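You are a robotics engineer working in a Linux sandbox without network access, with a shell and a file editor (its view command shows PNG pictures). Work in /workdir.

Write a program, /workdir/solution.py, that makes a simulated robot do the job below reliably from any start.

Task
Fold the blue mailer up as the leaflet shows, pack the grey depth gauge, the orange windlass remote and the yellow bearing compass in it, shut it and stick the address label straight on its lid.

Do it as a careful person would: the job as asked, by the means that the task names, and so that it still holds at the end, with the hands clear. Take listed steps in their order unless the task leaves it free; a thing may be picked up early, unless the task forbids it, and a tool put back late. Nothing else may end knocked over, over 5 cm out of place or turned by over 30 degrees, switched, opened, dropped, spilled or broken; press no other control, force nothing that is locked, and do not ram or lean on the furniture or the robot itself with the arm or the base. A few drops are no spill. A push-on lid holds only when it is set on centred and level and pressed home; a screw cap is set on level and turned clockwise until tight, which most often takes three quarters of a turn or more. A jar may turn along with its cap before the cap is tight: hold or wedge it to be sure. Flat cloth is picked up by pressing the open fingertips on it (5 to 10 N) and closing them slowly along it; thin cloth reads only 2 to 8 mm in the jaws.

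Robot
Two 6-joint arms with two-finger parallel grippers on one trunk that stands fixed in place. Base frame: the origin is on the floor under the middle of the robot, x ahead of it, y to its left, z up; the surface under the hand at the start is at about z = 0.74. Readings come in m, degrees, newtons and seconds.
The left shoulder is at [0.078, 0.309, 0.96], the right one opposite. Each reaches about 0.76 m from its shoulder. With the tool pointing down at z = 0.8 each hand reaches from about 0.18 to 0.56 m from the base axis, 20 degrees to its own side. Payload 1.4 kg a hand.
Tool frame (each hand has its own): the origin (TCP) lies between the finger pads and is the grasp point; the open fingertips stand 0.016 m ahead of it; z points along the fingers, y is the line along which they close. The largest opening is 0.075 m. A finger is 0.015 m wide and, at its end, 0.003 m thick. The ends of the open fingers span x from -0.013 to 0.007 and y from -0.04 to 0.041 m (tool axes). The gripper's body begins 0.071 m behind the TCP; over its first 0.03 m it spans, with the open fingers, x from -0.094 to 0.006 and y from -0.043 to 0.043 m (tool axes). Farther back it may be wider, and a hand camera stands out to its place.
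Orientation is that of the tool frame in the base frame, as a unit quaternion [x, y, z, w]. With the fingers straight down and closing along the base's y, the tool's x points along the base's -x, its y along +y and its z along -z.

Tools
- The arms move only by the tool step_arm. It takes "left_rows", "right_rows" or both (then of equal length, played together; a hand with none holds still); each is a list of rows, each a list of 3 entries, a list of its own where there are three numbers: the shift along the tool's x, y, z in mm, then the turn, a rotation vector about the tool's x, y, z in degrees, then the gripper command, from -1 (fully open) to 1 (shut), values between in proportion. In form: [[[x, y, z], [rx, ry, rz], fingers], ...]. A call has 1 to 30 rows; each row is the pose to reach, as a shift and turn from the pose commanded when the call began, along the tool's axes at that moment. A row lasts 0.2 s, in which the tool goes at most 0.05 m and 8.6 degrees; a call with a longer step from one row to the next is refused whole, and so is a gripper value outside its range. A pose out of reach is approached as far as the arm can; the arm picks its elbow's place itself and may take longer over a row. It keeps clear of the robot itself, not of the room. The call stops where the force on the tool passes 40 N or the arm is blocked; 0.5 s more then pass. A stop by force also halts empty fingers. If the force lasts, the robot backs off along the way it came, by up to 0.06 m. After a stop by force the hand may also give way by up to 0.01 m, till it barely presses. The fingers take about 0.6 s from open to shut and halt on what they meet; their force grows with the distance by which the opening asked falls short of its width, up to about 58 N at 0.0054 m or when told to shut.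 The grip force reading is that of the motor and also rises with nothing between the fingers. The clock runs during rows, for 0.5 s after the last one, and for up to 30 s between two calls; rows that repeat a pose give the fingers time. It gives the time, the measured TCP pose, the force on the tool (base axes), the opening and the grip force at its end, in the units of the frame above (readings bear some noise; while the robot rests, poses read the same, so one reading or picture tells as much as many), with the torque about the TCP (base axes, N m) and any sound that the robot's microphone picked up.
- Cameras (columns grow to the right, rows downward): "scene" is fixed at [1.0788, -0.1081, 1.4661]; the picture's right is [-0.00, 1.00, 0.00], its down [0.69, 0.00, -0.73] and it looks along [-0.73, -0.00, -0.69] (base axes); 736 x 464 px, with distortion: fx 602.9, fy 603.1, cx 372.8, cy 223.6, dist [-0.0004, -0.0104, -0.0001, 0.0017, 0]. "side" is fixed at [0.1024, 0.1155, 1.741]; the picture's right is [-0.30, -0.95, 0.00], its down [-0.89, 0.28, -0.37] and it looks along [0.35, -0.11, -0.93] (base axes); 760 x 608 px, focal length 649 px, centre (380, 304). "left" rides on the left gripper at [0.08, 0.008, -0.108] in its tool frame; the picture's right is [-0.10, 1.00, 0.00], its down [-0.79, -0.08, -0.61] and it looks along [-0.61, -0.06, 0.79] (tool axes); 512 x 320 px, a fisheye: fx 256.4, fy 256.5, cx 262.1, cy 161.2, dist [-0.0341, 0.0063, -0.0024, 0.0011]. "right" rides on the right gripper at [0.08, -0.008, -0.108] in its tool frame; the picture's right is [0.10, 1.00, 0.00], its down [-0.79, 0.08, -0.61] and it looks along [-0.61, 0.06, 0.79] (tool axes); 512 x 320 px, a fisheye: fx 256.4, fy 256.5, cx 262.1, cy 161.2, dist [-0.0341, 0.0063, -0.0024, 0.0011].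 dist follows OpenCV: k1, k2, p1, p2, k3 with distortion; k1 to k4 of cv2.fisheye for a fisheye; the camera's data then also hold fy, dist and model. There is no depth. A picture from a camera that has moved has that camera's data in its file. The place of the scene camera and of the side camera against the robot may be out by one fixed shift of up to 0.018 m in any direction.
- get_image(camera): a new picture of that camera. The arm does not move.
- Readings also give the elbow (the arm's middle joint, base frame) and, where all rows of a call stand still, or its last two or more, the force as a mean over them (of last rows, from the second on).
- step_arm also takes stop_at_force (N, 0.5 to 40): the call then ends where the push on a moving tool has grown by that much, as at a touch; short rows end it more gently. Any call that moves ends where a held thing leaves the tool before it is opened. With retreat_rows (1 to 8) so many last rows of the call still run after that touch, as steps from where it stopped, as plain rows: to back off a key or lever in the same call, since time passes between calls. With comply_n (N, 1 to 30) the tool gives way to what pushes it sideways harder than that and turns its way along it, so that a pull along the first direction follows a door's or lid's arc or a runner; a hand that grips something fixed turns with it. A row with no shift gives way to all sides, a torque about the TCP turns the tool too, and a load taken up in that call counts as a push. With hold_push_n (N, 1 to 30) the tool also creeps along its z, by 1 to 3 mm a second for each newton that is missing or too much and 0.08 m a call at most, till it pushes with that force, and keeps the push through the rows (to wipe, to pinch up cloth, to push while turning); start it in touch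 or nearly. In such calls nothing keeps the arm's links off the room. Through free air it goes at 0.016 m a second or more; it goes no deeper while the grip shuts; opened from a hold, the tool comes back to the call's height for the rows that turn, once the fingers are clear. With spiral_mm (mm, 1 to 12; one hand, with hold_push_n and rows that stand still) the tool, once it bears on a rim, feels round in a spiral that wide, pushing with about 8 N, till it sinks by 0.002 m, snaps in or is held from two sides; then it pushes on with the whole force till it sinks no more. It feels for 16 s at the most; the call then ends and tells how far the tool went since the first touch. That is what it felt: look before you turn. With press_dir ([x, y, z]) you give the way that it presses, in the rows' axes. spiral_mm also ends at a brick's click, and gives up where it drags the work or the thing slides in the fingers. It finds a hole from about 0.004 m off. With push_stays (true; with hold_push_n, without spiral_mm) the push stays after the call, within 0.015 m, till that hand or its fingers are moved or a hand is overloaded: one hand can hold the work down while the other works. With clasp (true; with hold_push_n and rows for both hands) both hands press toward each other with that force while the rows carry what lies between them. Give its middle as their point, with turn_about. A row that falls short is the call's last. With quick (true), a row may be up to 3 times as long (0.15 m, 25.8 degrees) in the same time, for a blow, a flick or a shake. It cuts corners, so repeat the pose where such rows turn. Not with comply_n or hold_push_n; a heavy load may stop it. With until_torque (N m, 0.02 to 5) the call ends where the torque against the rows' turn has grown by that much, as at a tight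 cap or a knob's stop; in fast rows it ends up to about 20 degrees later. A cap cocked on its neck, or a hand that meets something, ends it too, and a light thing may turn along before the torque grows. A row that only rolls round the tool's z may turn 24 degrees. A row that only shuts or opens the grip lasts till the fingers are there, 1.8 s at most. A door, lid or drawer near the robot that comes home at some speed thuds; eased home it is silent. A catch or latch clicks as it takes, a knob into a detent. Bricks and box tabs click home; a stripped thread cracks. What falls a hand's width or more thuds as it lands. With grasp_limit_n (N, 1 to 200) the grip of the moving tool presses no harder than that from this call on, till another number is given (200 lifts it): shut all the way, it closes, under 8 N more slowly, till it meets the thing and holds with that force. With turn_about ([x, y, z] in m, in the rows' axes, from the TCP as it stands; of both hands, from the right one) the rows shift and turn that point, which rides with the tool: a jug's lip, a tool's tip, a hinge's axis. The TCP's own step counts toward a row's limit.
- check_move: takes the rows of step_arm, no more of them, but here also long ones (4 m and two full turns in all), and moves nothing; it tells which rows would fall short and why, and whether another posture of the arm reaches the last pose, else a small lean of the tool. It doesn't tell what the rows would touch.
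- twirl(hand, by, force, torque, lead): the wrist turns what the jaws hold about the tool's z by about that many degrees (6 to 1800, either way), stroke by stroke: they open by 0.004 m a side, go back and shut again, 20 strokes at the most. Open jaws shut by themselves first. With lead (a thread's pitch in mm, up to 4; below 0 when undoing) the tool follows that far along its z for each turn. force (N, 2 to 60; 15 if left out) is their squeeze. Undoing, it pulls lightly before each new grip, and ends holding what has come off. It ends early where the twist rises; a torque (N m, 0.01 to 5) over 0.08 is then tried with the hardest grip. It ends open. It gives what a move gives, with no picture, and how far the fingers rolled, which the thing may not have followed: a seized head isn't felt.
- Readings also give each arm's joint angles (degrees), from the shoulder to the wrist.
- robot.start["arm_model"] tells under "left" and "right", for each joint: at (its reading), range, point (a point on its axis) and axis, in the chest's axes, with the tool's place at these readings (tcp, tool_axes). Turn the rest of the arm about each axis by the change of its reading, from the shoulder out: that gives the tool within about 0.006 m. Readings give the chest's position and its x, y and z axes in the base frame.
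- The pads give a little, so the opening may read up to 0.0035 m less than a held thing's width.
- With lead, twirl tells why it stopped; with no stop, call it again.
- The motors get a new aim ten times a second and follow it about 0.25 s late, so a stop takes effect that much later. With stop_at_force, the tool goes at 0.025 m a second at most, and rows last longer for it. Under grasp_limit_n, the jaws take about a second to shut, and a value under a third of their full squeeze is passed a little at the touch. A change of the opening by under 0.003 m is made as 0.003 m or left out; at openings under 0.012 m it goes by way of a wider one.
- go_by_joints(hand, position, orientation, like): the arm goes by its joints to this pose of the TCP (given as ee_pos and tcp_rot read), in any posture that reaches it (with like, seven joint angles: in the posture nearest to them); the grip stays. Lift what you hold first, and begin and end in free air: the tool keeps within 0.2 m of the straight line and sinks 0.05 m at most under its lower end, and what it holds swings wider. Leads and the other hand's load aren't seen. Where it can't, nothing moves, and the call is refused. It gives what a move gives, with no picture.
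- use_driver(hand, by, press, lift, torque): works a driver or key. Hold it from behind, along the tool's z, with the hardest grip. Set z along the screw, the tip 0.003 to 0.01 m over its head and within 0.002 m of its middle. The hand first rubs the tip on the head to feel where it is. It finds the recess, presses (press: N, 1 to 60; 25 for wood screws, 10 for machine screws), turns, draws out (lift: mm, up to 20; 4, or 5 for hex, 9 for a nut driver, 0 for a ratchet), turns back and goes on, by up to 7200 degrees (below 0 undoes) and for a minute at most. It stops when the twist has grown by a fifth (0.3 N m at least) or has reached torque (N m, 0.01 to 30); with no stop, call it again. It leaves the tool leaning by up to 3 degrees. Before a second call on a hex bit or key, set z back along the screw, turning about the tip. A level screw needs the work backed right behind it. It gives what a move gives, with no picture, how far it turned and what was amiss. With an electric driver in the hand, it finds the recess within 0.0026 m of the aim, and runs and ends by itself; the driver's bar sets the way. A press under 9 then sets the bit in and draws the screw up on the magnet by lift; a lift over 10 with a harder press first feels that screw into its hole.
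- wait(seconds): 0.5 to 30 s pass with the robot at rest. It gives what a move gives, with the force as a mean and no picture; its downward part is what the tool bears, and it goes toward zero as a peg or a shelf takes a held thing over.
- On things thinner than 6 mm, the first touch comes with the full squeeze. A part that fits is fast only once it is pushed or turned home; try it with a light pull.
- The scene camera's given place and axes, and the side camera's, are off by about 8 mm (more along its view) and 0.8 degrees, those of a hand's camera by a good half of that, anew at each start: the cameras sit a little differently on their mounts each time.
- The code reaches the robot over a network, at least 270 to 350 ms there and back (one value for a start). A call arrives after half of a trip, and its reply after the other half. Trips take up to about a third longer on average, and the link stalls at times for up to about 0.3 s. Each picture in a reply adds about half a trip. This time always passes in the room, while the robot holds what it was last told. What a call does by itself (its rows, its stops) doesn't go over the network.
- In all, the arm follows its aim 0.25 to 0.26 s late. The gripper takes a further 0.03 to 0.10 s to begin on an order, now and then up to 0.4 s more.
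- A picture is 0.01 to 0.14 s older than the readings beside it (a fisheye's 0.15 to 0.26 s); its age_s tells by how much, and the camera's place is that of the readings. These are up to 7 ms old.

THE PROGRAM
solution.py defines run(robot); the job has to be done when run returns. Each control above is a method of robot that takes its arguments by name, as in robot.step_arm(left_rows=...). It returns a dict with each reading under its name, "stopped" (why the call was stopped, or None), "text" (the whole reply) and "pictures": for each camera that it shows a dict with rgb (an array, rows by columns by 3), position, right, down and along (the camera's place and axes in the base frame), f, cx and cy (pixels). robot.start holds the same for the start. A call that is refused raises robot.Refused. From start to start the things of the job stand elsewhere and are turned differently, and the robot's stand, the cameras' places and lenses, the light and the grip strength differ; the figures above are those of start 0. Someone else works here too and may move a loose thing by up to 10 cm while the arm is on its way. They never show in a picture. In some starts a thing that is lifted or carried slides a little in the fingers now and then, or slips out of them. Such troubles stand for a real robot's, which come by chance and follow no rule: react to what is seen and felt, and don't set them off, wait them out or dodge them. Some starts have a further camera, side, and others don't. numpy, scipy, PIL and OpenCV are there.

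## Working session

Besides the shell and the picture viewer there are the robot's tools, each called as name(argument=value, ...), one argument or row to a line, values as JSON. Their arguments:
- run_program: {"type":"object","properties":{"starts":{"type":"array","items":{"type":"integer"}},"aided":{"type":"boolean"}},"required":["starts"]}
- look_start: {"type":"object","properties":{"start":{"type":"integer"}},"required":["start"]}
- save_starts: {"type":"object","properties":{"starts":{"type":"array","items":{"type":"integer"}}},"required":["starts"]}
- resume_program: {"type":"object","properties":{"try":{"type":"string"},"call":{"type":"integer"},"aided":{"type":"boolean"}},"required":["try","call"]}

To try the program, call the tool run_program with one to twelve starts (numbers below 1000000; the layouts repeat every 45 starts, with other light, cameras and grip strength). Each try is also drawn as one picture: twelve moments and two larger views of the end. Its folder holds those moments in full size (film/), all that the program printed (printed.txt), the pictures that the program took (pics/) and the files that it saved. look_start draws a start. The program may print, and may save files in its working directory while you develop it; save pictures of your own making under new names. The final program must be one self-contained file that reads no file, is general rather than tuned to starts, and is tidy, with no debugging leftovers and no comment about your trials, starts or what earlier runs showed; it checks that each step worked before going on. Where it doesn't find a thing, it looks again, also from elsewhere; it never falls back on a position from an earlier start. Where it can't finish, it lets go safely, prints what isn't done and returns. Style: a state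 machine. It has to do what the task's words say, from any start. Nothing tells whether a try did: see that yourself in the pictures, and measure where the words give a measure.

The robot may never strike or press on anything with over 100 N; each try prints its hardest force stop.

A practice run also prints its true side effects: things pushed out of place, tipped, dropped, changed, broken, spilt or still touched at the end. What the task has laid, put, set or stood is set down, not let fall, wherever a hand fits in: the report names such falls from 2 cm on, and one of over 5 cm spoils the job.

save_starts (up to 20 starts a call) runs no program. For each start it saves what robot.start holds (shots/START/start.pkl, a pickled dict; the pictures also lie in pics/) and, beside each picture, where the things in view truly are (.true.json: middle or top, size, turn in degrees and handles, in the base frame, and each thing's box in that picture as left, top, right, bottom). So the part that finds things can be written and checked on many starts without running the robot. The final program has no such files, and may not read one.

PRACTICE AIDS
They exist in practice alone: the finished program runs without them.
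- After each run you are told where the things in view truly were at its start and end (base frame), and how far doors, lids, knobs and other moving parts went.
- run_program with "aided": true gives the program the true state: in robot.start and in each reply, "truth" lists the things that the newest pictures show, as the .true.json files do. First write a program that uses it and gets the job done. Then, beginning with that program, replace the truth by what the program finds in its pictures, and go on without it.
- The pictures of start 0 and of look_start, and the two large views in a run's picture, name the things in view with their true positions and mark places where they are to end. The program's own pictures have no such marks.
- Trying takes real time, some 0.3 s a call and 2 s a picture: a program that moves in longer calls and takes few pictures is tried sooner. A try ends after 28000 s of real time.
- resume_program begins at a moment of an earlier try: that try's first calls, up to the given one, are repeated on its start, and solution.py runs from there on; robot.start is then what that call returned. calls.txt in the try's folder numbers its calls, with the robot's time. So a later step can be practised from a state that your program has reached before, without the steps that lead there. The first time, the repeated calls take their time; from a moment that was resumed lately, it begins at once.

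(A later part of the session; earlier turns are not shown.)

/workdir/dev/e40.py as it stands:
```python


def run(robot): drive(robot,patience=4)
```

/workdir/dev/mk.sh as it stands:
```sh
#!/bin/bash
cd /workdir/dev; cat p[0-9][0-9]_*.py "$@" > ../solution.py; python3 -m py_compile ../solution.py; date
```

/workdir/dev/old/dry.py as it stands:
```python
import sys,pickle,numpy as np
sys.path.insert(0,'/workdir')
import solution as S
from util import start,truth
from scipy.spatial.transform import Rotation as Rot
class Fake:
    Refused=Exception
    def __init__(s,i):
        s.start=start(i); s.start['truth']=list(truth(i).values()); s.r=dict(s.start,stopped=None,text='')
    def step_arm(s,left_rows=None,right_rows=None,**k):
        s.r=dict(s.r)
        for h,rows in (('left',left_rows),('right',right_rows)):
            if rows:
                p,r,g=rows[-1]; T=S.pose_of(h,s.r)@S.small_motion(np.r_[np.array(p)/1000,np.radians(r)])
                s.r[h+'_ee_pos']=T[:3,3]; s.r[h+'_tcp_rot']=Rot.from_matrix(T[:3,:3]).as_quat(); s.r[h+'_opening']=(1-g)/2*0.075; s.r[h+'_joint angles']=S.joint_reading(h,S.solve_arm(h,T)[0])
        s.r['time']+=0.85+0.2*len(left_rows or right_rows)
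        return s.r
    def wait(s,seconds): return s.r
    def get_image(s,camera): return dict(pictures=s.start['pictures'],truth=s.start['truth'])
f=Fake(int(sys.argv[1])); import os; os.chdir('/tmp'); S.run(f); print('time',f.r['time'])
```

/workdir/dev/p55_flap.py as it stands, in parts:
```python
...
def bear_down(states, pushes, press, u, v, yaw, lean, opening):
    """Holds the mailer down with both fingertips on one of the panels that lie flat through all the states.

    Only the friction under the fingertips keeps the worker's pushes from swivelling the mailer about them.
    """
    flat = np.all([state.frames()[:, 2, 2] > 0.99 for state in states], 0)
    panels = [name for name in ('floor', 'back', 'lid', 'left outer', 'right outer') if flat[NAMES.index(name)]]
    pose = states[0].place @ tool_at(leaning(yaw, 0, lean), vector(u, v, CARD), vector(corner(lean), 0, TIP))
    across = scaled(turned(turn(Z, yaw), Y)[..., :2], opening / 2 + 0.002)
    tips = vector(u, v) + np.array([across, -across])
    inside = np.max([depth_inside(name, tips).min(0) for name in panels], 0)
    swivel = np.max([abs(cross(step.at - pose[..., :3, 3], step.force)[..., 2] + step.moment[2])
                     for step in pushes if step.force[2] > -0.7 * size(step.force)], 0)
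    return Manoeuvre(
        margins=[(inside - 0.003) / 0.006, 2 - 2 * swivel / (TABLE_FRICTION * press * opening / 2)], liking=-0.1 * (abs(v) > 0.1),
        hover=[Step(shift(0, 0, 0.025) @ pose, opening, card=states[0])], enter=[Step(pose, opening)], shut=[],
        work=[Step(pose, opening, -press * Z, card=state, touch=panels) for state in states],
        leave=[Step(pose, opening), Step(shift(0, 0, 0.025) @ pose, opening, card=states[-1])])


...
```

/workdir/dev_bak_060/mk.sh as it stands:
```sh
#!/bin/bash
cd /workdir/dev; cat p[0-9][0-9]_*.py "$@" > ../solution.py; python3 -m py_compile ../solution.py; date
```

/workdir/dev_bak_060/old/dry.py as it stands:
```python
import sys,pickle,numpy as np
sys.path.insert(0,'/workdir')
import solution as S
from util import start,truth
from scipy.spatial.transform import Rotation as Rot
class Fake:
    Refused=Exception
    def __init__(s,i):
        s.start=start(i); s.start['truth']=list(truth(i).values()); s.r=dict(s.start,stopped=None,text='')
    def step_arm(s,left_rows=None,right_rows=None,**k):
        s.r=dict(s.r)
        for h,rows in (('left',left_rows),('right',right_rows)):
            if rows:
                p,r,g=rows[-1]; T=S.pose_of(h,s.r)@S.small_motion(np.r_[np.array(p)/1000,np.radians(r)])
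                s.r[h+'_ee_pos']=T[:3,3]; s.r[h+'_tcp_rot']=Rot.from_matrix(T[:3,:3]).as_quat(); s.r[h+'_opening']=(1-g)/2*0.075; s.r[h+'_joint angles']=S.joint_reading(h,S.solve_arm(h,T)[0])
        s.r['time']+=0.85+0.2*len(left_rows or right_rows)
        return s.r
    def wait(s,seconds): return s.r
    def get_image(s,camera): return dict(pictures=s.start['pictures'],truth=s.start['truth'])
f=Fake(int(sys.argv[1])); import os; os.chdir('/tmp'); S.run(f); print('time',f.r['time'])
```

```bash
cd /workdir/dev && cat p40_arm.py p50_work.py
```

```text
# ---------------------------------------------------------------- moving the arms

STIFFNESS = np.radians([80, 80, 80, 10, 10, 10.0])
FRICTION = np.array([0.16, 0.38, 0.25, 0.24, 0.26, 0.22])
SLACK = np.array([0.15, 0.15, 0.2, 0.25, 0.2, 0.25])
SAG = np.array([0, 0.05, 0.08, 0.45, 0.28, 0])
LINK_MASSES = np.array([0, 1.2, 0.98, 0.47, 0.36, 0.6])
LINK_CENTRES = np.array([(0, 0, 0), (0, 0, 0.13), (0.12, 0, 0.05), (0.06, 0, 0.05), (0.03, 0, 0), (0.08, 0, 0)])


class Setback(Exception):
    """A step did not go as it should."""


def gravity_torque(frames):
    borne = np.triu(np.ones((6, 6))) * LINK_MASSES
    centres = borne @ carry(frames[..., :6, :, :], LINK_CENTRES)
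    twists = joint_twists(frames)
    return -9.81 * (twists[..., 2] * borne.sum(1) + (twists[..., 3:] * cross(centres, Z)).sum(-1))


class Step:
    """A true pose of the tool with its opening, and the force that the point `at` is to exert there.

    `card` is the mailer as it will then be, `touch` names the panels that the fingers may touch, and `told` is the
    opening asked for where it differs from the one expected. A step that is `loose` does not move with the mailer.
    """

    loose = False

    def __init__(self, pose, opening, force=(0, 0, 0), at=None, card=None, touch=(), told=None, moment=(0, 0, 0)):
        self.pose, self.opening, self.force, self.moment = pose, opening, np.asarray(force, float), np.asarray(moment, float)
        self.at = carry(pose, (0, 0, TIP)) if at is None else at
        self.card, self.touch, self.told = card, touch, opening if told is None else told

    def boosted(self, factor):
        return Step(self.pose, self.opening, self.force * factor, self.at, self.card, self.touch, self.told, self.moment)

    def moved(self, m):
        m = np.eye(4) if self.loose else m
        return Step(m @ self.pose, self.opening, turned(m, self.force), carry(m, self.at), self.card, self.touch, self.told,
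                    turned(m, self.moment))

    def yielding(self, frames):
        """How far each joint's aim has to lie beyond its place for the force."""
        return (joint_torques(frames, self.at, self.force) + (joint_twists(frames)[..., 3:] * self.moment[..., None, :]).sum(-1)) / STIFFNESS


class Arm:
    """One arm: what it was last told, and how its readings relate to where it truly is."""

    def __init__(self, hand, reading):
        self.hand = hand
        self.nominal, self.true = Linkage(hand), Linkage(hand)
        self.read(reading)
        self.aim, self.grip = self.reading.copy(), self.opening
        self.errors = np.array([np.zeros(6), SAG])
        self.mount = np.eye(4)
        self.seen, self.trim, self.heading, self.load, self.bias = np.zeros((5, 6))
        self.goal, self.step, self.adrift = self.reading.copy(), None, False

    def read(self, reading):
        self.reading = self.nominal.solve(pose_of(self.hand, reading))[0]
        self.opening = reading[self.hand + '_opening']
        self.squeeze = reading[self.hand + '_grasp_force']
        self.force = np.array(reading[self.hand + '_ft_force'])

    def error(self, q):
        """How far the joints truly are from these readings: by a fixed amount, and by the weight on each."""
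        return self.errors[0] + self.errors[1] * gravity_torque(self.nominal.frames(q)) + self.seen

    def joints_at(self, q):
        return q + self.error(q)

    def reading_at(self, joints):
        return joints - self.error(joints - self.errors[0])

    @property
    def joints(self):
        return self.joints_at(self.reading)

    @property
    def pose(self):
        return self.true.tool(self.joints)

    @property
    def meant(self):
        """The true pose that the arm was last sent to."""
        return self.true.tool(self.joints_at(self.goal))

    def row(self, goal, load, opening):
        """The aim that brings the joints to goal against their friction and a load."""
        self.heading = np.where(abs(goal - self.goal) > 0.02, np.sign(goal - self.goal), self.heading)
        self.goal, self.load = goal, load
        return np.clip(goal + load + self.trim + FRICTION * self.heading, JOINT_LOW + 0.3, JOINT_HIGH - 0.3), opening

    def resync(self):
        self.aim, self.goal = self.reading.copy(), self.reading.copy()
        self.heading, self.load = np.zeros((2, 6))
        self.adrift = True


class Motion:
    """Plays steps on the robot and keeps both arms' state."""

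    def __init__(self, robot):
        self.robot, self.reply, self.clicks = robot, robot.start, 0
        self.arms = {hand: Arm(hand, robot.start) for hand in SIDE}

    def order(self, tool, **arguments):
        try:
            self.reply = reply = getattr(self.robot, tool)(**arguments)
        except self.robot.Refused as refusal:
            for arm in self.arms.values():
                arm.resync()
            raise Setback(f'a move was refused: {refusal}')
        self.clicks += sum(line.count('click') for line in reply['text'].splitlines() if line.startswith('heard'))
        for arm in self.arms.values():
            arm.read(reply)

    def wait(self, seconds):
        self.order('wait', seconds=seconds)

    def anchor(self, hand):
        """In free air: tells the robot outright where the arm is to be, so that both count their moves from there."""
        arm = self.arms[hand]
        arm.resync()
        pose = arm.nominal.tool(arm.aim)
        self.order('go_by_joints', hand=hand, position=pose[:3, 3].tolist(), like=self.reply[hand + '_joint angles'],
                   orientation=Rotation.from_matrix(pose[:3, :3]).as_quat().tolist())
        arm.trim, arm.adrift = np.zeros(6), False

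    def rows_for(self, paths, speed, rate):
        """The rows for each hand, and for each row the number of the step that it leads to."""
        rows, numbers, shares = {hand: [] for hand in paths}, [], np.linspace(0, 1, 5)[:, None]
        for k in range(max(len(path) for path in paths.values())):
            legs, count = {}, 1
            for hand, path in paths.items():
                arm, step = self.arms[hand], path[min(k, len(path) - 1)]
                joints = arm.true.solve(step.pose)[0]
                goal, load = arm.reading_at(joints), step.yielding(arm.true.frames(joints))
                arm.bias = arm.bias * load.any()
                load = load + arm.bias
                legs[hand] = (arm.goal, goal, arm.load, load, step.told)
                for extra, most, most_turn in ((0, speed, rate), (1, 0.035, 6.5)):
                    poses = arm.nominal.tool((arm.goal + extra * arm.load) * (1 - shares) + (goal + extra * load) * shares)
                    way, angle = 4 * np.max(apart(poses[:-1], poses[1:]), axis=1)
                    count = max(count, math.ceil(max(way / most, angle / most_turn) - 0.01))
            for hand, (a, b, load_a, load_b, opening) in legs.items():
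                for t in np.arange(1, count + 1) / count:
                    rows[hand].append(self.arms[hand].row(a + t * (b - a), load_a + t * (load_b - load_a), opening))
            numbers += [k] * count
        return rows, numbers

    def play(self, paths, speed=0.03, rate=6.5, slips=0, **options):
        """Goes through the steps of one or both hands.

        speed (m) and rate (degrees) are the most for one row; slips is how often a hold may be lost on the way.
        """
        rows, numbers = self.rows_for(paths, speed, rate)
        for k in range(0, len(numbers), 30):
            call = {}
            for hand, aims in rows.items():
                arm = self.arms[hand]
                back = inverse(arm.nominal.tool(arm.aim))
                moves = [(back @ arm.nominal.tool(q), opening) for q, opening in aims[k:k + 30]]
                call[hand + '_rows'] = [[(m[:3, 3] * 1000).tolist(), np.degrees(rotvec(m[:3, :3])).tolist(),
                                         float(np.clip(1 - 2 * opening / OPEN, -1, 1))] for m, opening in moves]
                arm.aim, arm.grip = aims[k:k + 30][-1]
            self.order('step_arm', **call, **options)
            if self.reply['stopped'] or 'out of reach' in self.reply['text']:
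                holds = {hand: [arm.step] for hand, arm in self.arms.items() if hand not in paths and arm.load.any()}
                for hand in SIDE if self.reply['stopped'] else paths:
                    self.arms[hand].resync()
                slip = re.search(r'row (\d+).*left the tool', self.reply['stopped'] or '')
                if slip and slips:
                    rest = {hand: path[min(numbers[k + int(slip[1]) - 1], len(path) - 1):] for hand, path in paths.items()}
                    return self.play(rest | holds, speed, rate, slips - 1, **options)
                raise Setback(self.reply['stopped'] or 'the arm fell short of a pose')
        for hand, path in paths.items():
            self.arms[hand].step = path[-1]

    def move(self, hand, steps, **options):
        self.play({hand: steps if isinstance(steps, list) else [steps]}, **options)

    def bear(self, hand, steps, boost=1.0, **options):
        """Goes through steps that push on something, with as much more or less force as it takes to keep up."""
        arm = self.arms[hand]
        for step in steps:
            self.move(hand, step.boosted(boost), **options)
            if size(step.force) > 0.5:
                torques = joint_torques(arm.true.frames(arm.joints), step.at, step.force)
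                lack = torques @ (arm.goal - arm.reading) / (torques @ (torques / STIFFNESS))
                boost = float(np.clip(boost + 0.5 * lack, 0.3, 2.2))
        return boost

    def follow(self, paths, within=0.0015, **options):
        """Goes through the steps one by one, and makes up for what the first hand lags behind them."""
        arm = self.arms[next(iter(paths))]
        for steps in zip(*paths.values()):
            for attempt in range(3):
                self.play({name: [step] for name, step in zip(paths, steps)}, **options)
                if size(carry(arm.pose, (0, 0, TIP)) - carry(arm.meant, (0, 0, TIP))) < within:
                    break
                arm.bias = np.clip(arm.bias + 0.7 * (arm.goal - arm.reading), -3, 3)

    def settle(self, hands, within=0.0012):
        """In free air: takes up what the joints still lack of their goal."""
        for attempt in range(3):
            paths = {}
            for hand in hands:
                arm = self.arms[hand]
                pose, (way, angle) = arm.meant, apart(arm.pose, arm.meant)
                lack = arm.goal - arm.reading
                if abs(lack).max() > 4:
                    arm.resync()
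                    paths[hand] = [Step(pose, arm.grip)]
                elif way > within or angle > 0.6:
                    arm.trim = np.clip(arm.trim + 0.8 * lack, -2, 2)
                    arm.goal = np.where(abs(lack) > 0.08, arm.reading, arm.goal)
                    paths[hand] = [Step(pose, arm.grip)]
            if not paths:
                return
            self.play(paths)


# ---------------------------------------------------------------- moving about and watching the mailer

def level_doubt(place, metres, degrees):
    return free_twists(place[:3, 3], (metres, metres, 0), (0, 0, degrees))


def merit(margins, liking):
    least = margins.min(-1)
    return np.minimum(least, 0.9) + 0.3 * np.clip(margins, -3, 1.6).mean(-1) + liking * np.clip(least + 0.5, 0, 1)


class Manoeuvre:
    """Named lists of steps, and further margins and a liking by which to choose among such manoeuvres.

    snug is by how much less than the usual margin it may come near the card, and alone is how many of its steps
    are over before the other hand comes to help.
    """

    def __init__(self, margins=(), liking=0.0, snug=0.0, alone=0, **parts):
        self.parts, self.margins, self.liking, self.snug, self.alone = parts, margins, liking, snug, alone

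    def __getitem__(self, name):
        return self.parts[name]

    @property
    def steps(self):
        """The steps that are to be checked for room."""
        return [step for part in self.parts.values() for step in part if step.card is not None]


class Errand:
    """What a hand is to do: build makes the manoeuvre from numbers within bounds, for the things as then known."""

    def __init__(self, hand, build, bounds, numbers=None, margin=None):
        self.hand, self.build, self.bounds, self.numbers, self.margin = hand, build, bounds, numbers, margin

    def __call__(self):
        return self.build(*self.numbers)


class Workplace:
    """The robot, the room and the mailer as they are known, and the ways to move among them and look again."""

    def __init__(self, robot):
        self.motion = Motion(robot)
        self.arms = self.motion.arms
        self.eyes = Eyes(self.motion)
        self.room = Room()
        self.random = np.random.default_rng(0)
        self.mailer = None

    def posture(self, hand):
        arm = self.arms[hand]
        return Posture(arm, arm.joints_at(arm.goal), max(arm.opening, arm.grip), arm.load)

    def sweep(self, errand, around=None):
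        """All the room that an arm takes on an errand, as one posture; or else only so much room around its fingers."""
        manoeuvre = errand()
        arm, steps = self.arms[errand.hand], manoeuvre.steps[manoeuvre.alone:]
        posture = Posture(arm, np.array([arm.true.solve(step.pose)[0] for step in steps]),
                          np.array([step.opening for step in steps]))
        keep = [0] if around else np.r_[0:len(FINGERS):3, len(FINGERS):posture.balls.shape[1]]
        posture.balls, posture.told = (balls[:, keep].reshape(-1, 4) + (0, 0, 0, around or 0) for balls in (posture.balls, posture.told))
        return posture

    def margins(self, hand, manoeuvre, other=None, moved=np.eye(4)):
        """[try, margin]: the least margins of a stack of manoeuvres, were they moved along with the mailer."""
        arm, steps = self.arms[hand], [step.moved(moved) for step in manoeuvre.steps]
        solved = [arm.true.solve(step.pose) for step in steps]
        reach = np.min([np.minimum(joint_margin(joints) + 4, stretch - 3) for joints, stretch in solved], 0) / 10
        least = np.full(reach.shape + (6,), 2.0)
        least[:, 0] = reach
        near = reach >= min(0, np.median(reach))
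        least[~near, 1:], moved = -3, np.broadcast_to(moved, reach.shape + (4, 4))[near]
        for step, (joints, _) in zip(steps, solved):
            load = step.yielding(arm.true.frames(joints))
            posture = Posture(arm, joints[near], np.broadcast_to(step.opening, reach.shape)[near], load[near])
            least[near] = np.minimum(least[near], self.room.margins(posture, step.card.frames(), other, step.touch, moved))
        least[:, 5] += manoeuvre.snug
        return np.column_stack([least] + [np.broadcast_to(margin, reach.shape) for margin in manoeuvre.margins])

    def plan(self, errand, other=None):
        """The errand with its best numbers and its least margin; other is the posture to keep clear of."""
        def rate(tries):
            manoeuvre = errand.build(*tries.T)
            return merit(self.margins(errand.hand, manoeuvre, other), manoeuvre.liking)

        best = optimise(rate, *zip(*errand.bounds), self.random)[0]
        return Errand(errand.hand, errand.build, errand.bounds, best,
                      self.margins(errand.hand, errand.build(*best[:, None]), other).min())

    def travel(self, hand, pose, opening, held=None, settle=True):
        """Takes a hand through free air to a pose; held is what it carries, as balls in the tool's frame."""
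        arm = self.arms[hand]
        if arm.adrift:
            self.motion.anchor(hand)
        way, angle = apart(arm.meant, pose)
        if way > 0.12 or angle > 25:
            arm.seen = np.zeros(6)
        route = self.room.route(arm, arm.true.solve(pose)[0], max(opening, arm.opening), self.mailer.frames(),
                                self.posture(OTHER[hand]), held)
        if route is None:
            raise Setback(f'no free way for the {hand} hand')
        self.motion.move(hand, [Step(arm.true.tool(joints), opening) for joints in route])
        if settle:
            self.motion.settle([hand])

    @staticmethod
    def berth(hand):
        """Where a hand waits, its camera toward the mailer."""
        return frame(leaning(-70 * SIDE[hand], 0, -10), (0.31, 0.36 * SIDE[hand], 0.97))

    def parked(self, hand):
        return Posture(self.arms[hand], self.arms[hand].true.solve(self.berth(hand))[0], OPEN)

    def park(self, hand):
        arm = self.arms[hand]
        if apart(arm.meant, self.berth(hand))[0] > 0.02:
            self.travel(hand, self.berth(hand), arm.grip if arm.grip > 0.005 else 0.02, settle=False)

    def gaze(self, hand, point, worth):
        """A view from where a hand's camera looks at a point, if there is room; worth rates the views that it could have."""
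        arm = self.arms[hand]
        yaw, about_x, about_y, distance, up = self.random.uniform((-180, -50, -50, 0.17, 36), (180, 50, 40, 0.34, 58), (2000, 5)).T
        rotation = leaning(yaw, about_x, about_y)
        way = turned(rotation, turned(turn(Y, -up), Z))
        poses = tool_at(rotation, point - scaled(way, distance), CAMERA)
        margins = self.margins(hand, Manoeuvre(hover=[Step(poses, 0.03, card=self.mailer)]), self.posture(OTHER[hand])).min(1)
        poses = poses[(margins > 1.2) & (way[:, 2] < -0.4)][:50]
        if len(poses):
            ways = abs(arm.true.solve(poses)[0] - arm.joints).sum(1)
            best = np.argmax([worth(self.eyes.imagine(hand, pose)) for pose in poses] * (1 - ways / 1500))
            self.travel(hand, poses[best], 0.03, settle=False)
        return self.eyes.view(hand)

    def behold(self, hand, point, bearing=-Z):
        """A view of a point that nothing of the mailer hides, if it can be along the given bearing."""
        card = self.mailer.frames()
        return self.gaze(hand, point, lambda view: (2 + unit(point - view.eye) @ bearing) * (
            1 if first_hits(card, point + 0.005 * Z, view.eye[None])[0][0] > 1 else 0.1))

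    def look(self, views, metres=0.003, degrees=1.0, doubts=(), ranges=()):
        """Fits the mailer to the views. It is taken to be that near to where it was, and its folds within their doubts;
        but it may have been moved farther, and the folds that have ranges may be anywhere within them."""
        doubts = dict.fromkeys(NAMES[1:], 0.7) | dict.fromkeys(ranges, 7) | dict(doubts)

        def fitted(mailer, wider=1.0):
            return Fit(mailer, views, level_doubt(mailer.place, wider * metres, wider * degrees), doubts)

        fit = fitted(self.mailer)
        if fit.quality < 0.6:
            other = fitted(seek(views, self.mailer, 0.12, 40, {}, self.random), 2)
            fit = other if other.quality > fit.quality + 0.1 else fit
        if len(ranges) > 2:
            other = fitted(seek(views, fit.mailer, 0.003, 1, ranges, self.random))
            fit = other if other.score > fit.score + 20 else fit
        for name, (low, high) in dict(ranges).items():
            first = fit.mailer.folds[name]
            others = [fitted(fit.mailer.folded({name: angle})) for angle in np.arange(low, high + 1, 19) if abs(angle - first) > 9]
            fit = max([fit] + [other for other in others if other.shows(name) and other.score > fit.score + 20],
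                      key=lambda other: other.score)
        if fit.quality < 0.35:
            raise Setback('the mailer is not where it was')
        self.eyes.learn(fit)
        self.mailer = fit.mailer.folded({name: self.mailer.folds[name] for name in ranges if not fit.shows(name)})
        return fit

    def measure(self, hands, ranges):
        """Finds the angles of creases within their ranges, from further places where the first views do not tell."""
        views = self.eyes.views(hands[0], 'scene')
        for attempt in range(2 + len(ranges)):
            fit = self.look(views, 0.005, 2, ranges=ranges)
            unclear = [name for name in ranges if not fit.shows(name)]
            if not unclear or attempt > len(ranges):
                return unclear
            name, frames = unclear[attempt % len(unclear)], self.mailer.frames()
            flap = Flap(self.mailer, name)
            views.append(self.gaze(hands[attempt % len(hands)], flap.point(flap.middle, flap.length / 2), lambda view: (
                insight(view, frames, name) * min(min(size(view.eye - old.eye), 0.15) for old in views))))

    def sights_of(self, hand, count):
        """Joint angles from which a hand's camera looks at the blank."""
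        yaw, about_x, about_y, u, v, height = self.random.uniform(
            (-180, -45, -40, -0.08, -0.06, 0.18), (180, 45, 35, 0.16, 0.14, 0.3), (60 * count, 6)).T
        rotation = leaning(yaw, about_x, about_y)
        gaze = turned(rotation, (-0.61, 0, 0.79))
        eye = carry(self.mailer.place, vector(u, SIDE[hand] * v, 0)) + scaled(gaze, height / gaze[:, 2])
        joints, stretch = self.arms[hand].true.solve(tool_at(rotation, eye, CAMERA))
        good = (gaze[:, 2] < -0.6) & (rotation[:, 2, 2] < -0.6) & (np.minimum(joint_margin(joints), stretch) > 8)
        return joints[good][:count]

    def next_sights(self, seen):
        """For both hands at once: the sights most unlike those so far that a straight move leads to."""
        card, choices = self.mailer.frames(), []
        starts = {hand: arm.joints_at(arm.goal) for hand, arm in self.arms.items()}
        for pair in zip(*(self.sights_of(hand, 400) for hand in SIDE)):
            ends = dict(zip(SIDE, pair))
            postures = {hand: Posture(self.arms[hand], np.linspace(starts[hand], ends[hand], 16), OPEN) for hand in SIDE}
            margins = np.min([self.room.margins(postures[hand], card, postures[OTHER[hand]])[:, 1:].min(1)
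                              for hand in SIDE], 0)
            if margins[-1] > 1.6 and margins.min() > min(1.6, margins[0] - 0.1):
                novelty = sum(min([80.0] + [size(ends[hand] - old[hand]) for old in seen]) for hand in SIDE)
                choices.append((novelty - 0.25 * max(abs(ends[hand] - starts[hand]).sum() for hand in SIDE), ends))
                if len(choices) == 6:
                    break
        if not choices:
            raise Setback('no free place to look at the blank from')
        return max(choices, key=lambda choice: choice[0])[1]

    def find_blank(self):
        """Finds the flat blank with the fixed cameras, and keeps the hands well away from what stands round it."""
        views = self.eyes.views(*self.eyes.fixed)
        place = search(views, BLANK, TABLE, 0.006, 4)[0]
        fit = Fit(Mailer(place), views, level_doubt(place, 0.012, 2.5), {})
        if fit.quality < 0.35:
            raise Setback('the flat mailer is not to be seen')
        self.mailer, middle = fit.mailer, on_table(spot_of(fit.mailer.place) * (1, 1, 0))
        self.room.add('leaflet', middle @ shift(0.32, 0, 0) @ LEAFLET_BOX, (0.1, 0.35, 0.16))
        self.room.add('board', middle, (0.5, 0.2, 0.015))
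        self.room.add('basket', middle @ shift(0.15, 0.5, 0), (0.35, 0.32, 0.1))
        self.room.add('feeder', middle @ shift(0.15, -0.42, 0), (0.35, 0.26, 0.09))

    def calibrate(self):
        """Looks at the flat blank from many sides with both hands, to learn where the hands truly are."""
        before, seen, views = self.eyes.view('scene'), [], []
        for _ in range(8):
            seen.append(self.next_sights(seen))
            try:
                self.motion.play({hand: [Step(arm.true.tool(seen[-1][hand]), OPEN)] * 2 for hand, arm in self.arms.items()},
                                 speed=0.035)
            except Setback:
                for hand in SIDE:
                    self.motion.anchor(hand)
            views += self.eyes.views(*SIDE)
        for hand in SIDE:
            self.park(hand)
        views += self.eyes.views(*self.eyes.fixed)
        first, after = Fit(self.mailer, [before], np.zeros((6, 0)), {}, rounds=11).views[0], copy.copy(self.eyes.last['scene'])
        after.pose, after.slack = first.pose, first.slack[:, :0]
        fit = Fit(self.mailer, [after], level_doubt(self.mailer.place, 0.02, 4), {}, rounds=11)
        way, angle = apart(self.mailer.place, fit.mailer.place)
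        if len(fit.matched) > 30 and (way > 0.005 or angle > 1.5 or fit.quality < 0.35):
            raise Setback('the blank has moved')
        self.mailer = Mailer(self.eyes.calibrate(self.mailer.place, views + [before]))
```

```bash
cd /workdir/dev && sed -i 's/for step in pushes if step.force\[2\] > -0.7 \* size(step.force)\], 0)/for step in pushes if step.force[2] > -0.7 * size(step.force)], 0, initial=0)/' p55_flap.py && export OMP_NUM_THREADS=1 OPENBLAS_NUM_THREADS=1 && (timeout 570 python3 dry.py "[6,11]" 2>&1 | tail -20)
```

```text
6 done calls 416 slides 7 cpu 195 []
11 done calls 384 slides 2 cpu 143 []
```

```bash
cd /workdir/dev && ./mk.sh x_dev.py e40.py
```

```text
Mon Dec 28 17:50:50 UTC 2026
```

run_program(
  starts=[1,2,4,5,6,7,8,9,10,11,12,13],
  aided=true,
)

```text
start 1: the program ran to its end; ended at 1122 s after 509 calls; force stops 1, the hardest at 46 N; side effects: none; picture: runs/063_start1/film.png
truly, at the start (base frame, m): blue mailer middle [0.36, -0.071, 0.741], turned -67.0 degrees; grey depth gauge middle [0.622, 0.229, 0.758], turned -95.0 degrees; blue mailer inside top [0.363, -0.069, 0.743], turned -67.0 degrees; orange windlass remote middle [0.532, 0.233, 0.758], turned -88.0 degrees; yellow bearing compass middle [0.447, 0.236, 0.758], turned -92.0 degrees; address label middle [0.508, -0.39, 0.815], turned -100.0 degrees; blue mailer front wall middle [0.273, -0.108, 0.741], turned to 0.0 degrees (shut 90.0, open 0.0); blue mailer right front ear middle [0.323, -0.225, 0.741], turned to -0.0 degrees (shut 90.0, open 0.0); blue mailer right outer wall middle [0.413, -0.197, 0.741], turned to 0.0 degrees (shut 90.0, open 0.0); blue mailer back wall middle [0.447, -0.034, 0.741], turned to -0.0 degrees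 (shut 90.0, open 0.0); blue mailer left front ear middle [0.224, 0.01, 0.741], turned to -0.0 degrees (shut 90.0, open 0.0); blue mailer left outer wall middle [0.306, 0.055, 0.741], turned to 0.0 degrees (shut 90.0, open 0.0); blue mailer right wall top middle [0.428, -0.231, 0.741], turned to 0.0 degrees (shut 90.0, open 0.0); blue mailer right back ear middle [0.496, -0.152, 0.741], turned to 0.0 degrees (shut 90.0, open 0.0); blue mailer left wall top middle [0.292, 0.089, 0.741], turned to 0.0 degrees (shut 90.0, open 0.0); blue mailer right inner wall middle [0.442, -0.264, 0.741], turned to 0.0 degrees (shut 90.0, open 0.0)
truly, at the end (base frame, m): blue mailer middle [0.394, -0.094, 0.741], turned -121.0 degrees; grey depth gauge middle [0.622, 0.23, 0.758], turned -95.0 degrees; blue mailer inside top [0.398, -0.096, 0.743], turned -121.0 degrees; orange windlass remote middle [0.532, 0.233, 0.758], turned -88.0 degrees; yellow bearing compass middle [0.447, 0.236, 0.758], turned -92.0 degrees; address label middle [0.508, -0.39, 0.815], turned -100.0 degrees; blue mailer tuck flap middle [0.468, -0.139, 0.957], turned to 0.0 degrees (shut 90.0, open 0.0); blue mailer lid middle [0.459, -0.134, 0.868], turned to -0.0 degrees (shut 90.0, open 0.0); blue mailer right lid wing middle [0.398, -0.233, 0.868], turned to 0.0 degrees (shut 90.0, open 0.0); blue mailer left lid wing middle [0.521, -0.034, 0.868], turned to -0.0 degrees (shut 90.0, open 0.0); blue mailer back wall middle [0.45, -0.128, 0.775], turned to 83.4 degrees (shut 90.0, open 0.0); blue mailer left wall top middle [0.447, -0.008, 0.809], turned to 78.4 degrees (shut 90.0, open 0.0); blue mailer right back ear middle [0.375, -0.199, 0.777], turned to 90.2 degrees (shut 90.0, open 0.0); blue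 mailer front wall middle [0.34, -0.061, 0.775], turned to 86.2 degrees (shut 90.0, open 0.0); blue mailer right front ear middle [0.311, -0.161, 0.775], turned to 87.3 degrees (shut 90.0, open 0.0); blue mailer left inner wall middle [0.445, -0.012, 0.777], turned to 100.9 degrees (shut 90.0, open 0.0)
truly, parts that move: blue mailer front wall turns from 90 (shut) to 0 (open) degrees: 0 at the start, 0 to 146 on the way, 86.2 at the end; blue mailer right front ear turns from 90 (shut) to 0 (open) degrees: -0 at the start, -26.8 to 147 on the way, 87.3 at the end; blue mailer right outer wall turns from 90 (shut) to 0 (open) degrees: 0 at the start, -0.1 to 0.2 on the way, -0 at the end; blue mailer back wall turns from 90 (shut) to 0 (open) degrees: -0 at the start, -0 to 90.9 on the way, 83.4 at the end; blue mailer left front ear turns from 90 (shut) to 0 (open) degrees: -0 at the start, -12.3 to 146.7 on the way, 89.5 at the end; blue mailer left outer wall turns from 90 (shut) to 0 (open) degrees: 0 at the start, 0 to 90.5 on the way, 89.7 at the end; blue mailer right wall top turns from 90 (shut) to 0 (open) degrees: 0 at the start, -0.4 to 1.8 on the way, 0.1 at the end; blue mailer right back ear turns from 90 (shut) to 0 (open) degrees: 0 at the start, 0 to 150.8 on the way, 90.2 at the end
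END lock the first wall 509 t1119 cpu179 fr=86 RfrE=87 bk=83 Ltop=78 Rinner=18 Linner=101
342 fold the front: the arm fell short of a pose
471 lock the first wall: stopped in row 2 (left hand): the force on the tool passed its limit a
492 lock the first wall: there is no room for the hands
500 lock the first wall: there is no room for the hands
509 lock the first wall: there is no room for the hands

start 2: the program ran to its end; ended at 215 s after 107 calls; force stops 0; side effects: none; picture: runs/063_start2/film.png
truly, at the start (base frame, m): blue mailer middle [0.243, -0.123, 0.741], turned -90.0 degrees; grey depth gauge middle [0.534, 0.19, 0.758], turned -93.0 degrees; blue mailer inside top [0.247, -0.123, 0.743], turned -90.0 degrees; orange windlass remote middle [0.444, 0.19, 0.758], turned -86.0 degrees; yellow bearing compass middle [0.359, 0.19, 0.758], turned -90.0 degrees; address label middle [0.424, -0.416, 0.815], turned -108.0 degrees; blue mailer right back ear middle [0.337, -0.25, 0.741], turned to 0.0 degrees (shut 90.0, open 0.0); blue mailer back wall middle [0.338, -0.123, 0.741], turned to -0.0 degrees (shut 90.0, open 0.0); blue mailer right lid wing middle [0.433, -0.24, 0.741], turned to 0.0 degrees (shut 90.0, open 0.0); blue mailer right outer wall middle [0.244, -0.26, 0.741], turned to 0.0 degrees (shut 90.0, open 0.0); blue mailer lid middle [0.432, -0.123, 0.741], turned to -0.0 degrees (shut 90.0, open 0.0); blue mailer right wall top middle [0.244, -0.297, 0.741], turned to 0.0 degrees (shut 90.0, open 0.0); blue mailer right inner wall middle [0.244, -0.333, 0.741], turned to 0.0 degrees (shut 90.0, open 0.0); blue mailer right front ear middle [0.15, -0.251, 0.741], turned to -0.0 degrees (shut 90.0, open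 0.0); blue mailer tuck flap middle [0.521, -0.122, 0.741], turned to -0.0 degrees (shut 90.0, open 0.0); blue mailer front wall middle [0.148, -0.124, 0.741], turned to 0.0 degrees (shut 90.0, open 0.0)
truly, at the end (base frame, m): blue mailer middle [0.243, -0.121, 0.742], turned -90.0 degrees; grey depth gauge middle [0.534, 0.19, 0.758], turned -93.0 degrees; blue mailer inside top [0.247, -0.121, 0.743], turned -90.0 degrees; orange windlass remote middle [0.444, 0.19, 0.758], turned -86.0 degrees; yellow bearing compass middle [0.359, 0.19, 0.758], turned -90.0 degrees; address label middle [0.424, -0.416, 0.815], turned -108.0 degrees; blue mailer right outer wall middle [0.244, -0.258, 0.742], turned to 0.0 degrees (shut 90.0, open 0.0); blue mailer right wall top middle [0.244, -0.295, 0.742], turned to -0.1 degrees (shut 90.0, open 0.0); blue mailer right inner wall middle [0.244, -0.331, 0.749], turned to 13.3 degrees (shut 90.0, open 0.0); blue mailer right front ear middle [0.15, -0.249, 0.742], turned to 0.0 degrees (shut 90.0, open 0.0); blue mailer right back ear middle [0.337, -0.248, 0.745], turned to 6.6 degrees (shut 90.0, open 0.0); blue mailer front wall middle [0.149, -0.122, 0.742], turned to -0.0 degrees (shut 90.0, open 0.0); blue mailer back wall middle [0.339, -0.121, 0.741], turned to 0.0 degrees (shut 90.0, open 0.0); blue mailer right lid wing middle [0.433, -0.238, 0.742], turned to 0.1 degrees (shut 90.0, open 0.0); teal crew t-shirt middle [0.522, 0.406, 0.774], its own corners (two of the hem, then the upper outer ends) [[0.488, 0.295, 0.751], [0.579, 0.401, 0.746], [0.565, 0.414, 0.758], [0.448, 0.367, 0.745]], the middle of its top edge [0.551, 0.469, 0.749], 19% lying open; blue mailer lid middle [0.432, -0.121, 0.742], turned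 to 0.0 degrees (shut 90.0, open 0.0)
truly, parts that move: blue mailer right back ear turns from 90 (shut) to 0 (open) degrees: 0 at the start, 0 to 13.9 on the way, 6.6 at the end; blue mailer back wall turns from 90 (shut) to 0 (open) degrees: -0 at the start, -0 to -0 on the way, 0 at the end; blue mailer right lid wing turns from 90 (shut) to 0 (open) degrees: 0 at the start, 0 to 0.1 on the way, 0.1 at the end; blue mailer right outer wall turns from 90 (shut) to 0 (open) degrees: 0 at the start, -0.1 to 0 on the way, 0 at the end; blue mailer lid turns from 90 (shut) to 0 (open) degrees: -0 at the start, -0 to -0 on the way, 0 at the end; blue mailer right wall top turns from 90 (shut) to 0 (open) degrees: 0 at the start, -0.1 to 2.5 on the way, -0.1 at the end; blue mailer right inner wall turns from 90 (shut) to 0 (open) degrees: 0 at the start, 0 to 30.2 on the way, 13.3 at the end; blue mailer right front ear turns from 90 (shut) to 0 (open) degrees: -0 at the start, -0 to -0 on the way, 0 at the end
END crease the flaps 107 t213 cpu36 RbkE=7 Rinner=13
83 crease the flaps: there is no room for the hands
89 crease the flaps: there is no room for the hands
95 crease the flaps: there is no room for the hands
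101 crease the flaps: there is no room for the hands
107 crease the flaps: there is no room for the hands

start 4: the program ran to its end; ended at 955 s after 513 calls; force stops 0; side effects: none; picture: runs/063_start4/film.png
truly, at the start (base frame, m): blue mailer middle [0.401, -0.137, 0.741], turned -74.0 degrees; grey depth gauge middle [0.686, 0.235, 0.758], turned -95.0 degrees; blue mailer inside top [0.405, -0.136, 0.743], turned -74.0 degrees; orange windlass remote middle [0.596, 0.238, 0.758], turned -88.0 degrees; yellow bearing compass middle [0.511, 0.241, 0.758], turned -92.0 degrees; address label middle [0.591, -0.439, 0.815], turned -81.0 degrees; blue mailer right inner wall middle [0.46, -0.339, 0.741], turned to 0.0 degrees (shut 90.0, open 0.0); blue mailer right front ear middle [0.347, -0.286, 0.741], turned to -0.0 degrees (shut 90.0, open 0.0); blue mailer right wall top middle [0.45, -0.304, 0.741], turned to 0.0 degrees (shut 90.0, open 0.0); blue mailer right outer wall middle [0.439, -0.269, 0.741], turned to 0.0 degrees (shut 90.0, open 0.0); label feeder middle [0.629, -0.433, 0.777], turned -81.0 degrees; blue mailer right back ear middle [0.527, -0.234, 0.741], turned to 0.0 degrees (shut 90.0, open 0.0); blue mailer front wall middle [0.31, -0.164, 0.741], turned to 0.0 degrees (shut 90.0, open 0.0)
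truly, at the end (base frame, m): blue mailer middle [0.398, -0.062, 0.778], turned -109.0 degrees; grey depth gauge middle [0.686, 0.235, 0.758], turned -95.0 degrees; blue mailer inside top [0.402, -0.064, 0.777], turned -109.0 degrees; orange windlass remote middle [0.596, 0.238, 0.758], turned -88.0 degrees; yellow bearing compass middle [0.511, 0.241, 0.758], turned -92.0 degrees; address label middle [0.591, -0.439, 0.815], turned -81.0 degrees; blue mailer front wall middle [0.367, -0.052, 0.842], turned to 87.0 degrees (shut 90.0, open 0.0); blue mailer right front ear middle [0.357, -0.155, 0.826], turned to 87.2 degrees (shut 90.0, open 0.0); blue mailer right back ear middle [0.443, -0.186, 0.769], turned to 84.5 degrees (shut 90.0, open 0.0); blue mailer back wall middle [0.477, -0.089, 0.742], turned to 35.5 degrees (shut 90.0, open 0.0); blue mailer right outer wall middle [0.354, -0.192, 0.778], turned to 0.0 degrees (shut 90.0, open 0.0); blue mailer left back ear middle [0.508, 0.007, 0.769], turned to 87.8 degrees (shut 90.0, open 0.0); blue mailer right wall top middle [0.342, -0.227, 0.778], turned to -0.5 degrees (shut 90.0, open 0.0); blue mailer lid middle [0.565, -0.118, 0.742], turned to 0.1 degrees (shut 90.0, open 0.0); blue mailer left front ear middle [0.403, 0.07, 0.844], turned to -11.2 degrees (shut 90.0, open 0.0); blue mailer right lid wing middle [0.529, -0.23, 0.742], turned to 0.1 degrees (shut 90.0, open 0.0)
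truly, parts that move: blue mailer right inner wall turns from 90 (shut) to 0 (open) degrees: 0 at the start, 0 to 38.4 on the way, 17.9 at the end; blue mailer right front ear turns from 90 (shut) to 0 (open) degrees: -0 at the start, -25 to 146.5 on the way, 87.2 at the end; blue mailer right wall top turns from 90 (shut) to 0 (open) degrees: 0 at the start, -0.5 to 3.3 on the way, -0.5 at the end; blue mailer right outer wall turns from 90 (shut) to 0 (open) degrees: 0 at the start, -0.1 to 0.1 on the way, 0 at the end; blue mailer right back ear turns from 90 (shut) to 0 (open) degrees: 0 at the start, 0 to 145.1 on the way, 84.5 at the end; blue mailer front wall turns from 90 (shut) to 0 (open) degrees: 0 at the start, 0 to 145.4 on the way, 87 at the end; blue mailer left back ear turns from 90 (shut) to 0 (open) degrees: 0 at the start, 0 to 147.9 on the way, 87.8 at the end; blue mailer left lid wing turns from 90 (shut) to 0 (open) degrees: 0 at the start, 0 to 0 on the way, 0 at the end
END fold the ears 513 t954 cpu91 Rinner=18 RfrE=87 RbkE=84 fr=87 LbkE=88 Linner=18 LfrE=-11 bk=36
489 fold the ears: the mailer is not where it was
495 fold the ears: the mailer is not where it was
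501 fold the ears: the mailer is not where it was
507 fold the ears: the mailer is not where it was
513 fold the ears: the mailer is not where it was

start 5: the program ran to its end; ended at 1189 s after 612 calls; force stops 0; side effects: none; picture: runs/063_start5/film.png
truly, at the start (base frame, m): blue mailer middle [0.345, 0.011, 0.741], turned -67.0 degrees; grey depth gauge middle [0.619, 0.311, 0.758], turned -99.0 degrees; blue mailer inside top [0.349, 0.012, 0.743], turned -67.0 degrees; orange windlass remote middle [0.529, 0.321, 0.758], turned -92.0 degrees; yellow bearing compass middle [0.445, 0.33, 0.758], turned -96.0 degrees; address label middle [0.561, -0.291, 0.815], turned -67.0 degrees; blue mailer front wall middle [0.258, -0.027, 0.741], turned to 0.0 degrees (shut 90.0, open 0.0); blue mailer right front ear middle [0.31, -0.144, 0.741], turned to -0.0 degrees (shut 90.0, open 0.0); blue mailer right outer wall middle [0.4, -0.115, 0.741], turned to 0.0 degrees (shut 90.0, open 0.0); blue mailer left front ear middle [0.209, 0.091, 0.741], turned to -0.0 degrees (shut 90.0, open 0.0); blue mailer right wall top middle [0.414, -0.149, 0.741], turned to 0.0 degrees (shut 90.0, open 0.0); blue mailer back wall middle [0.433, 0.048, 0.741], turned to -0.0 degrees (shut 90.0, open 0.0); blue mailer left outer wall middle [0.291, 0.136, 0.741], turned to 0.0 degrees (shut 90.0, open 0.0); blue mailer right inner wall middle [0.428, -0.183, 0.741], turned to 0.0 degrees (shut 90.0, open 0.0); blue mailer right back ear middle [0.482, -0.07, 0.741], turned to 0.0 degrees (shut 90.0, open 0.0); blue mailer left wall top middle [0.277, 0.17, 0.741], turned to 0.0 degrees (shut 90.0, open 0.0)
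truly, at the end (base frame, m): blue mailer middle [0.401, 0.001, 0.741], turned -107.0 degrees; grey depth gauge middle [0.619, 0.311, 0.758], turned -99.0 degrees; blue mailer inside top [0.405, 0.0, 0.743], turned -107.0 degrees; orange windlass remote middle [0.529, 0.321, 0.758], turned -92.0 degrees; yellow bearing compass middle [0.445, 0.33, 0.758], turned -96.0 degrees; address label middle [0.561, -0.291, 0.815], turned -67.0 degrees; blue mailer right lid wing middle [0.428, -0.13, 0.869], turned to -0.2 degrees (shut 90.0, open 0.0); blue mailer lid middle [0.462, -0.018, 0.868], turned to -1.0 degrees (shut 90.0, open 0.0); blue mailer tuck flap middle [0.465, -0.019, 0.958], turned to -0.0 degrees (shut 90.0, open 0.0); blue mailer right inner wall middle [0.367, -0.107, 0.807], turned to 75.7 degrees (shut 90.0, open 0.0); blue mailer right wall top middle [0.357, -0.138, 0.797], turned to 42.2 degrees (shut 90.0, open 0.0); blue mailer right back ear middle [0.404, -0.105, 0.774], turned to 88.4 degrees (shut 90.0, open 0.0); blue mailer right outer wall middle [0.364, -0.118, 0.768], turned to 50.5 degrees (shut 90.0, open 0.0); blue mailer right front ear middle [0.338, -0.085, 0.774], turned to 86.7 degrees (shut 90.0, open 0.0); blue mailer back wall middle [0.46, -0.017, 0.775], turned to 89.2 degrees (shut 90.0, open 0.0); blue mailer front wall middle [0.342, 0.02, 0.775], turned to 88.7 degrees (shut 90.0, open 0.0)
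truly, parts that move: blue mailer front wall turns from 90 (shut) to 0 (open) degrees: 0 at the start, 0 to 148.8 on the way, 88.7 at the end; blue mailer right front ear turns from 90 (shut) to 0 (open) degrees: -0 at the start, -35.8 to 145.9 on the way, 86.7 at the end; blue mailer right outer wall turns from 90 (shut) to 0 (open) degrees: 0 at the start, -0.1 to 90.4 on the way, 50.5 at the end; blue mailer left front ear turns from 90 (shut) to 0 (open) degrees: -0 at the start, -35.8 to 147.5 on the way, 89.5 at the end; blue mailer right wall top turns from 90 (shut) to 0 (open) degrees: 0 at the start, -0.4 to 73.5 on the way, 42.2 at the end; blue mailer back wall turns from 90 (shut) to 0 (open) degrees: -0 at the start, -0 to 92.2 on the way, 89.2 at the end; blue mailer left outer wall turns from 90 (shut) to 0 (open) degrees: 0 at the start, -0.1 to 90.5 on the way, 89.6 at the end; blue mailer right inner wall turns from 90 (shut) to 0 (open) degrees: 0 at the start, 0 to 136.9 on the way, 75.7 at the end
END lock the second wall 612 t1187 cpu133 RfrE=87 Router=50 Rtop=42 Rinner=76 RbkE=88 Ltop=83 Linner=96
37 find the things: the grey depth gauge is not to be seen
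577 lock the second wall: the tabs of the right wall did not click
595 lock the second wall: there is no room for the hands
603 lock the second wall: there is no room for the hands
612 lock the second wall: there is no room for the hands

start 6: the program ran to its end; ended at 1323 s after 716 calls; force stops 1, the hardest at 40 N; side effects: ml box right back ear is still touched; ml box left inner is still touched; ml box left back ear is still touched; picture: runs/063_start6/film.png
truly, at the start (base frame, m): blue mailer middle [0.245, -0.02, 0.741], turned -75.0 degrees; grey depth gauge middle [0.514, 0.3, 0.758], turned -104.0 degrees; blue mailer inside top [0.249, -0.019, 0.743], turned -75.0 degrees; orange windlass remote middle [0.426, 0.318, 0.758], turned -97.0 degrees; yellow bearing compass middle [0.343, 0.334, 0.758], turned -101.0 degrees; address label middle [0.43, -0.271, 0.815], turned -68.0 degrees; blue mailer back wall middle [0.337, 0.005, 0.741], turned to -0.0 degrees (shut 90.0, open 0.0); blue mailer front wall middle [0.154, -0.044, 0.741], turned to 0.0 degrees (shut 90.0, open 0.0); blue mailer right outer wall middle [0.281, -0.152, 0.741], turned to 0.0 degrees (shut 90.0, open 0.0); blue mailer right back ear middle [0.369, -0.119, 0.741], turned to 0.0 degrees (shut 90.0, open 0.0); blue mailer left outer wall middle [0.21, 0.113, 0.741], turned to 0.0 degrees (shut 90.0, open 0.0); blue mailer right wall top middle [0.29, -0.188, 0.741], turned to 0.0 degrees (shut 90.0, open 0.0); blue mailer right front ear middle [0.188, -0.167, 0.741], turned to -0.0 degrees (shut 90.0, open 0.0); blue mailer left back ear middle [0.303, 0.128, 0.741], turned to 0.0 degrees (shut 90.0, open 0.0); blue mailer lid middle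 [0.427, 0.029, 0.741], turned to -0.0 degrees (shut 90.0, open 0.0); blue mailer left front ear middle [0.122, 0.079, 0.741], turned to -0.0 degrees (shut 90.0, open 0.0)
truly, at the end (base frame, m): blue mailer middle [0.384, -0.014, 0.742], turned -126.0 degrees; grey depth gauge middle [0.514, 0.3, 0.758], turned -104.0 degrees; blue mailer inside top [0.388, -0.016, 0.744], turned -126.0 degrees; orange windlass remote middle [0.426, 0.318, 0.758], turned -97.0 degrees; yellow bearing compass middle [0.343, 0.334, 0.758], turned -101.0 degrees; address label middle [0.43, -0.271, 0.815], turned -67.0 degrees; blue mailer right back ear middle [0.354, -0.112, 0.774], turned to 94.2 degrees (shut 90.0, open 0.0); blue mailer left back ear middle [0.469, 0.048, 0.773], turned to 90.6 degrees (shut 90.0, open 0.0); blue mailer left inner wall middle [0.466, 0.1, 0.765], turned to 154.9 degrees (shut 90.0, open 0.0); blue mailer left outer wall middle [0.463, 0.096, 0.752], turned to 18.9 degrees (shut 90.0, open 0.0); blue mailer left wall top middle [0.484, 0.124, 0.764], turned to 7.8 degrees (shut 90.0, open 0.0); blue mailer right front ear middle [0.297, -0.075, 0.775], turned to 86.9 degrees (shut 90.0, open 0.0); blue mailer left front ear middle [0.415, 0.089, 0.774], turned to 87.2 degrees (shut 90.0, open 0.0); blue mailer right outer wall middle [0.304, -0.125, 0.743], turned to 0.3 degrees (shut 90.0, open 0.0); blue mailer right lid wing middle [0.36, -0.14, 0.87], turned to 0.4 degrees (shut 90.0, open 0.0); blue mailer left lid wing middle [0.497, 0.05, 0.869], turned to -0.5 degrees (shut 90.0, open 0.0)
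truly, parts that move: blue mailer back wall turns from 90 (shut) to 0 (open) degrees: -0 at the start, -0.4 to 92.2 on the way, 92.2 at the end; blue mailer front wall turns from 90 (shut) to 0 (open) degrees: 0 at the start, 0 to 147.4 on the way, 85.8 at the end; blue mailer right outer wall turns from 90 (shut) to 0 (open) degrees: 0 at the start, -0.1 to 0.7 on the way, 0.3 at the end; blue mailer right back ear turns from 90 (shut) to 0 (open) degrees: 0 at the start, 0 to 146.5 on the way, 94.2 at the end; blue mailer left outer wall turns from 90 (shut) to 0 (open) degrees: 0 at the start, -0.1 to 71.9 on the way, 18.9 at the end; blue mailer right wall top turns from 90 (shut) to 0 (open) degrees: 0 at the start, -0.1 to 6 on the way, 0.1 at the end; blue mailer right front ear turns from 90 (shut) to 0 (open) degrees: -0 at the start, -29.4 to 146.3 on the way, 86.9 at the end; blue mailer left back ear turns from 90 (shut) to 0 (open) degrees: 0 at the start, 0 to 152.8 on the way, 90.6 at the end
END lock the first wall 716 t1323 cpu149 bk=92 fr=86 RbkE=93 Louter=48 RfrE=87 lid=3 LfrE=86 Rinner=11 Ltop=10 Linner=33
95 crease the flaps: stopped in row 3 (right hand): the force on the tool passed its limit 
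410 fold the front: the arm fell short of a pose
431 fold the front: the arm fell short of a pose
432 fold the front: the arm fell short of a pose
716 lock the first wall: stopped in row 2 (left hand): the arm was blocked; the commanded pose

start 7: the program ran to its end; ended at 653 s after 341 calls; force stops 1, the hardest at 43 N; side effects: none; picture: runs/063_start7/film.png
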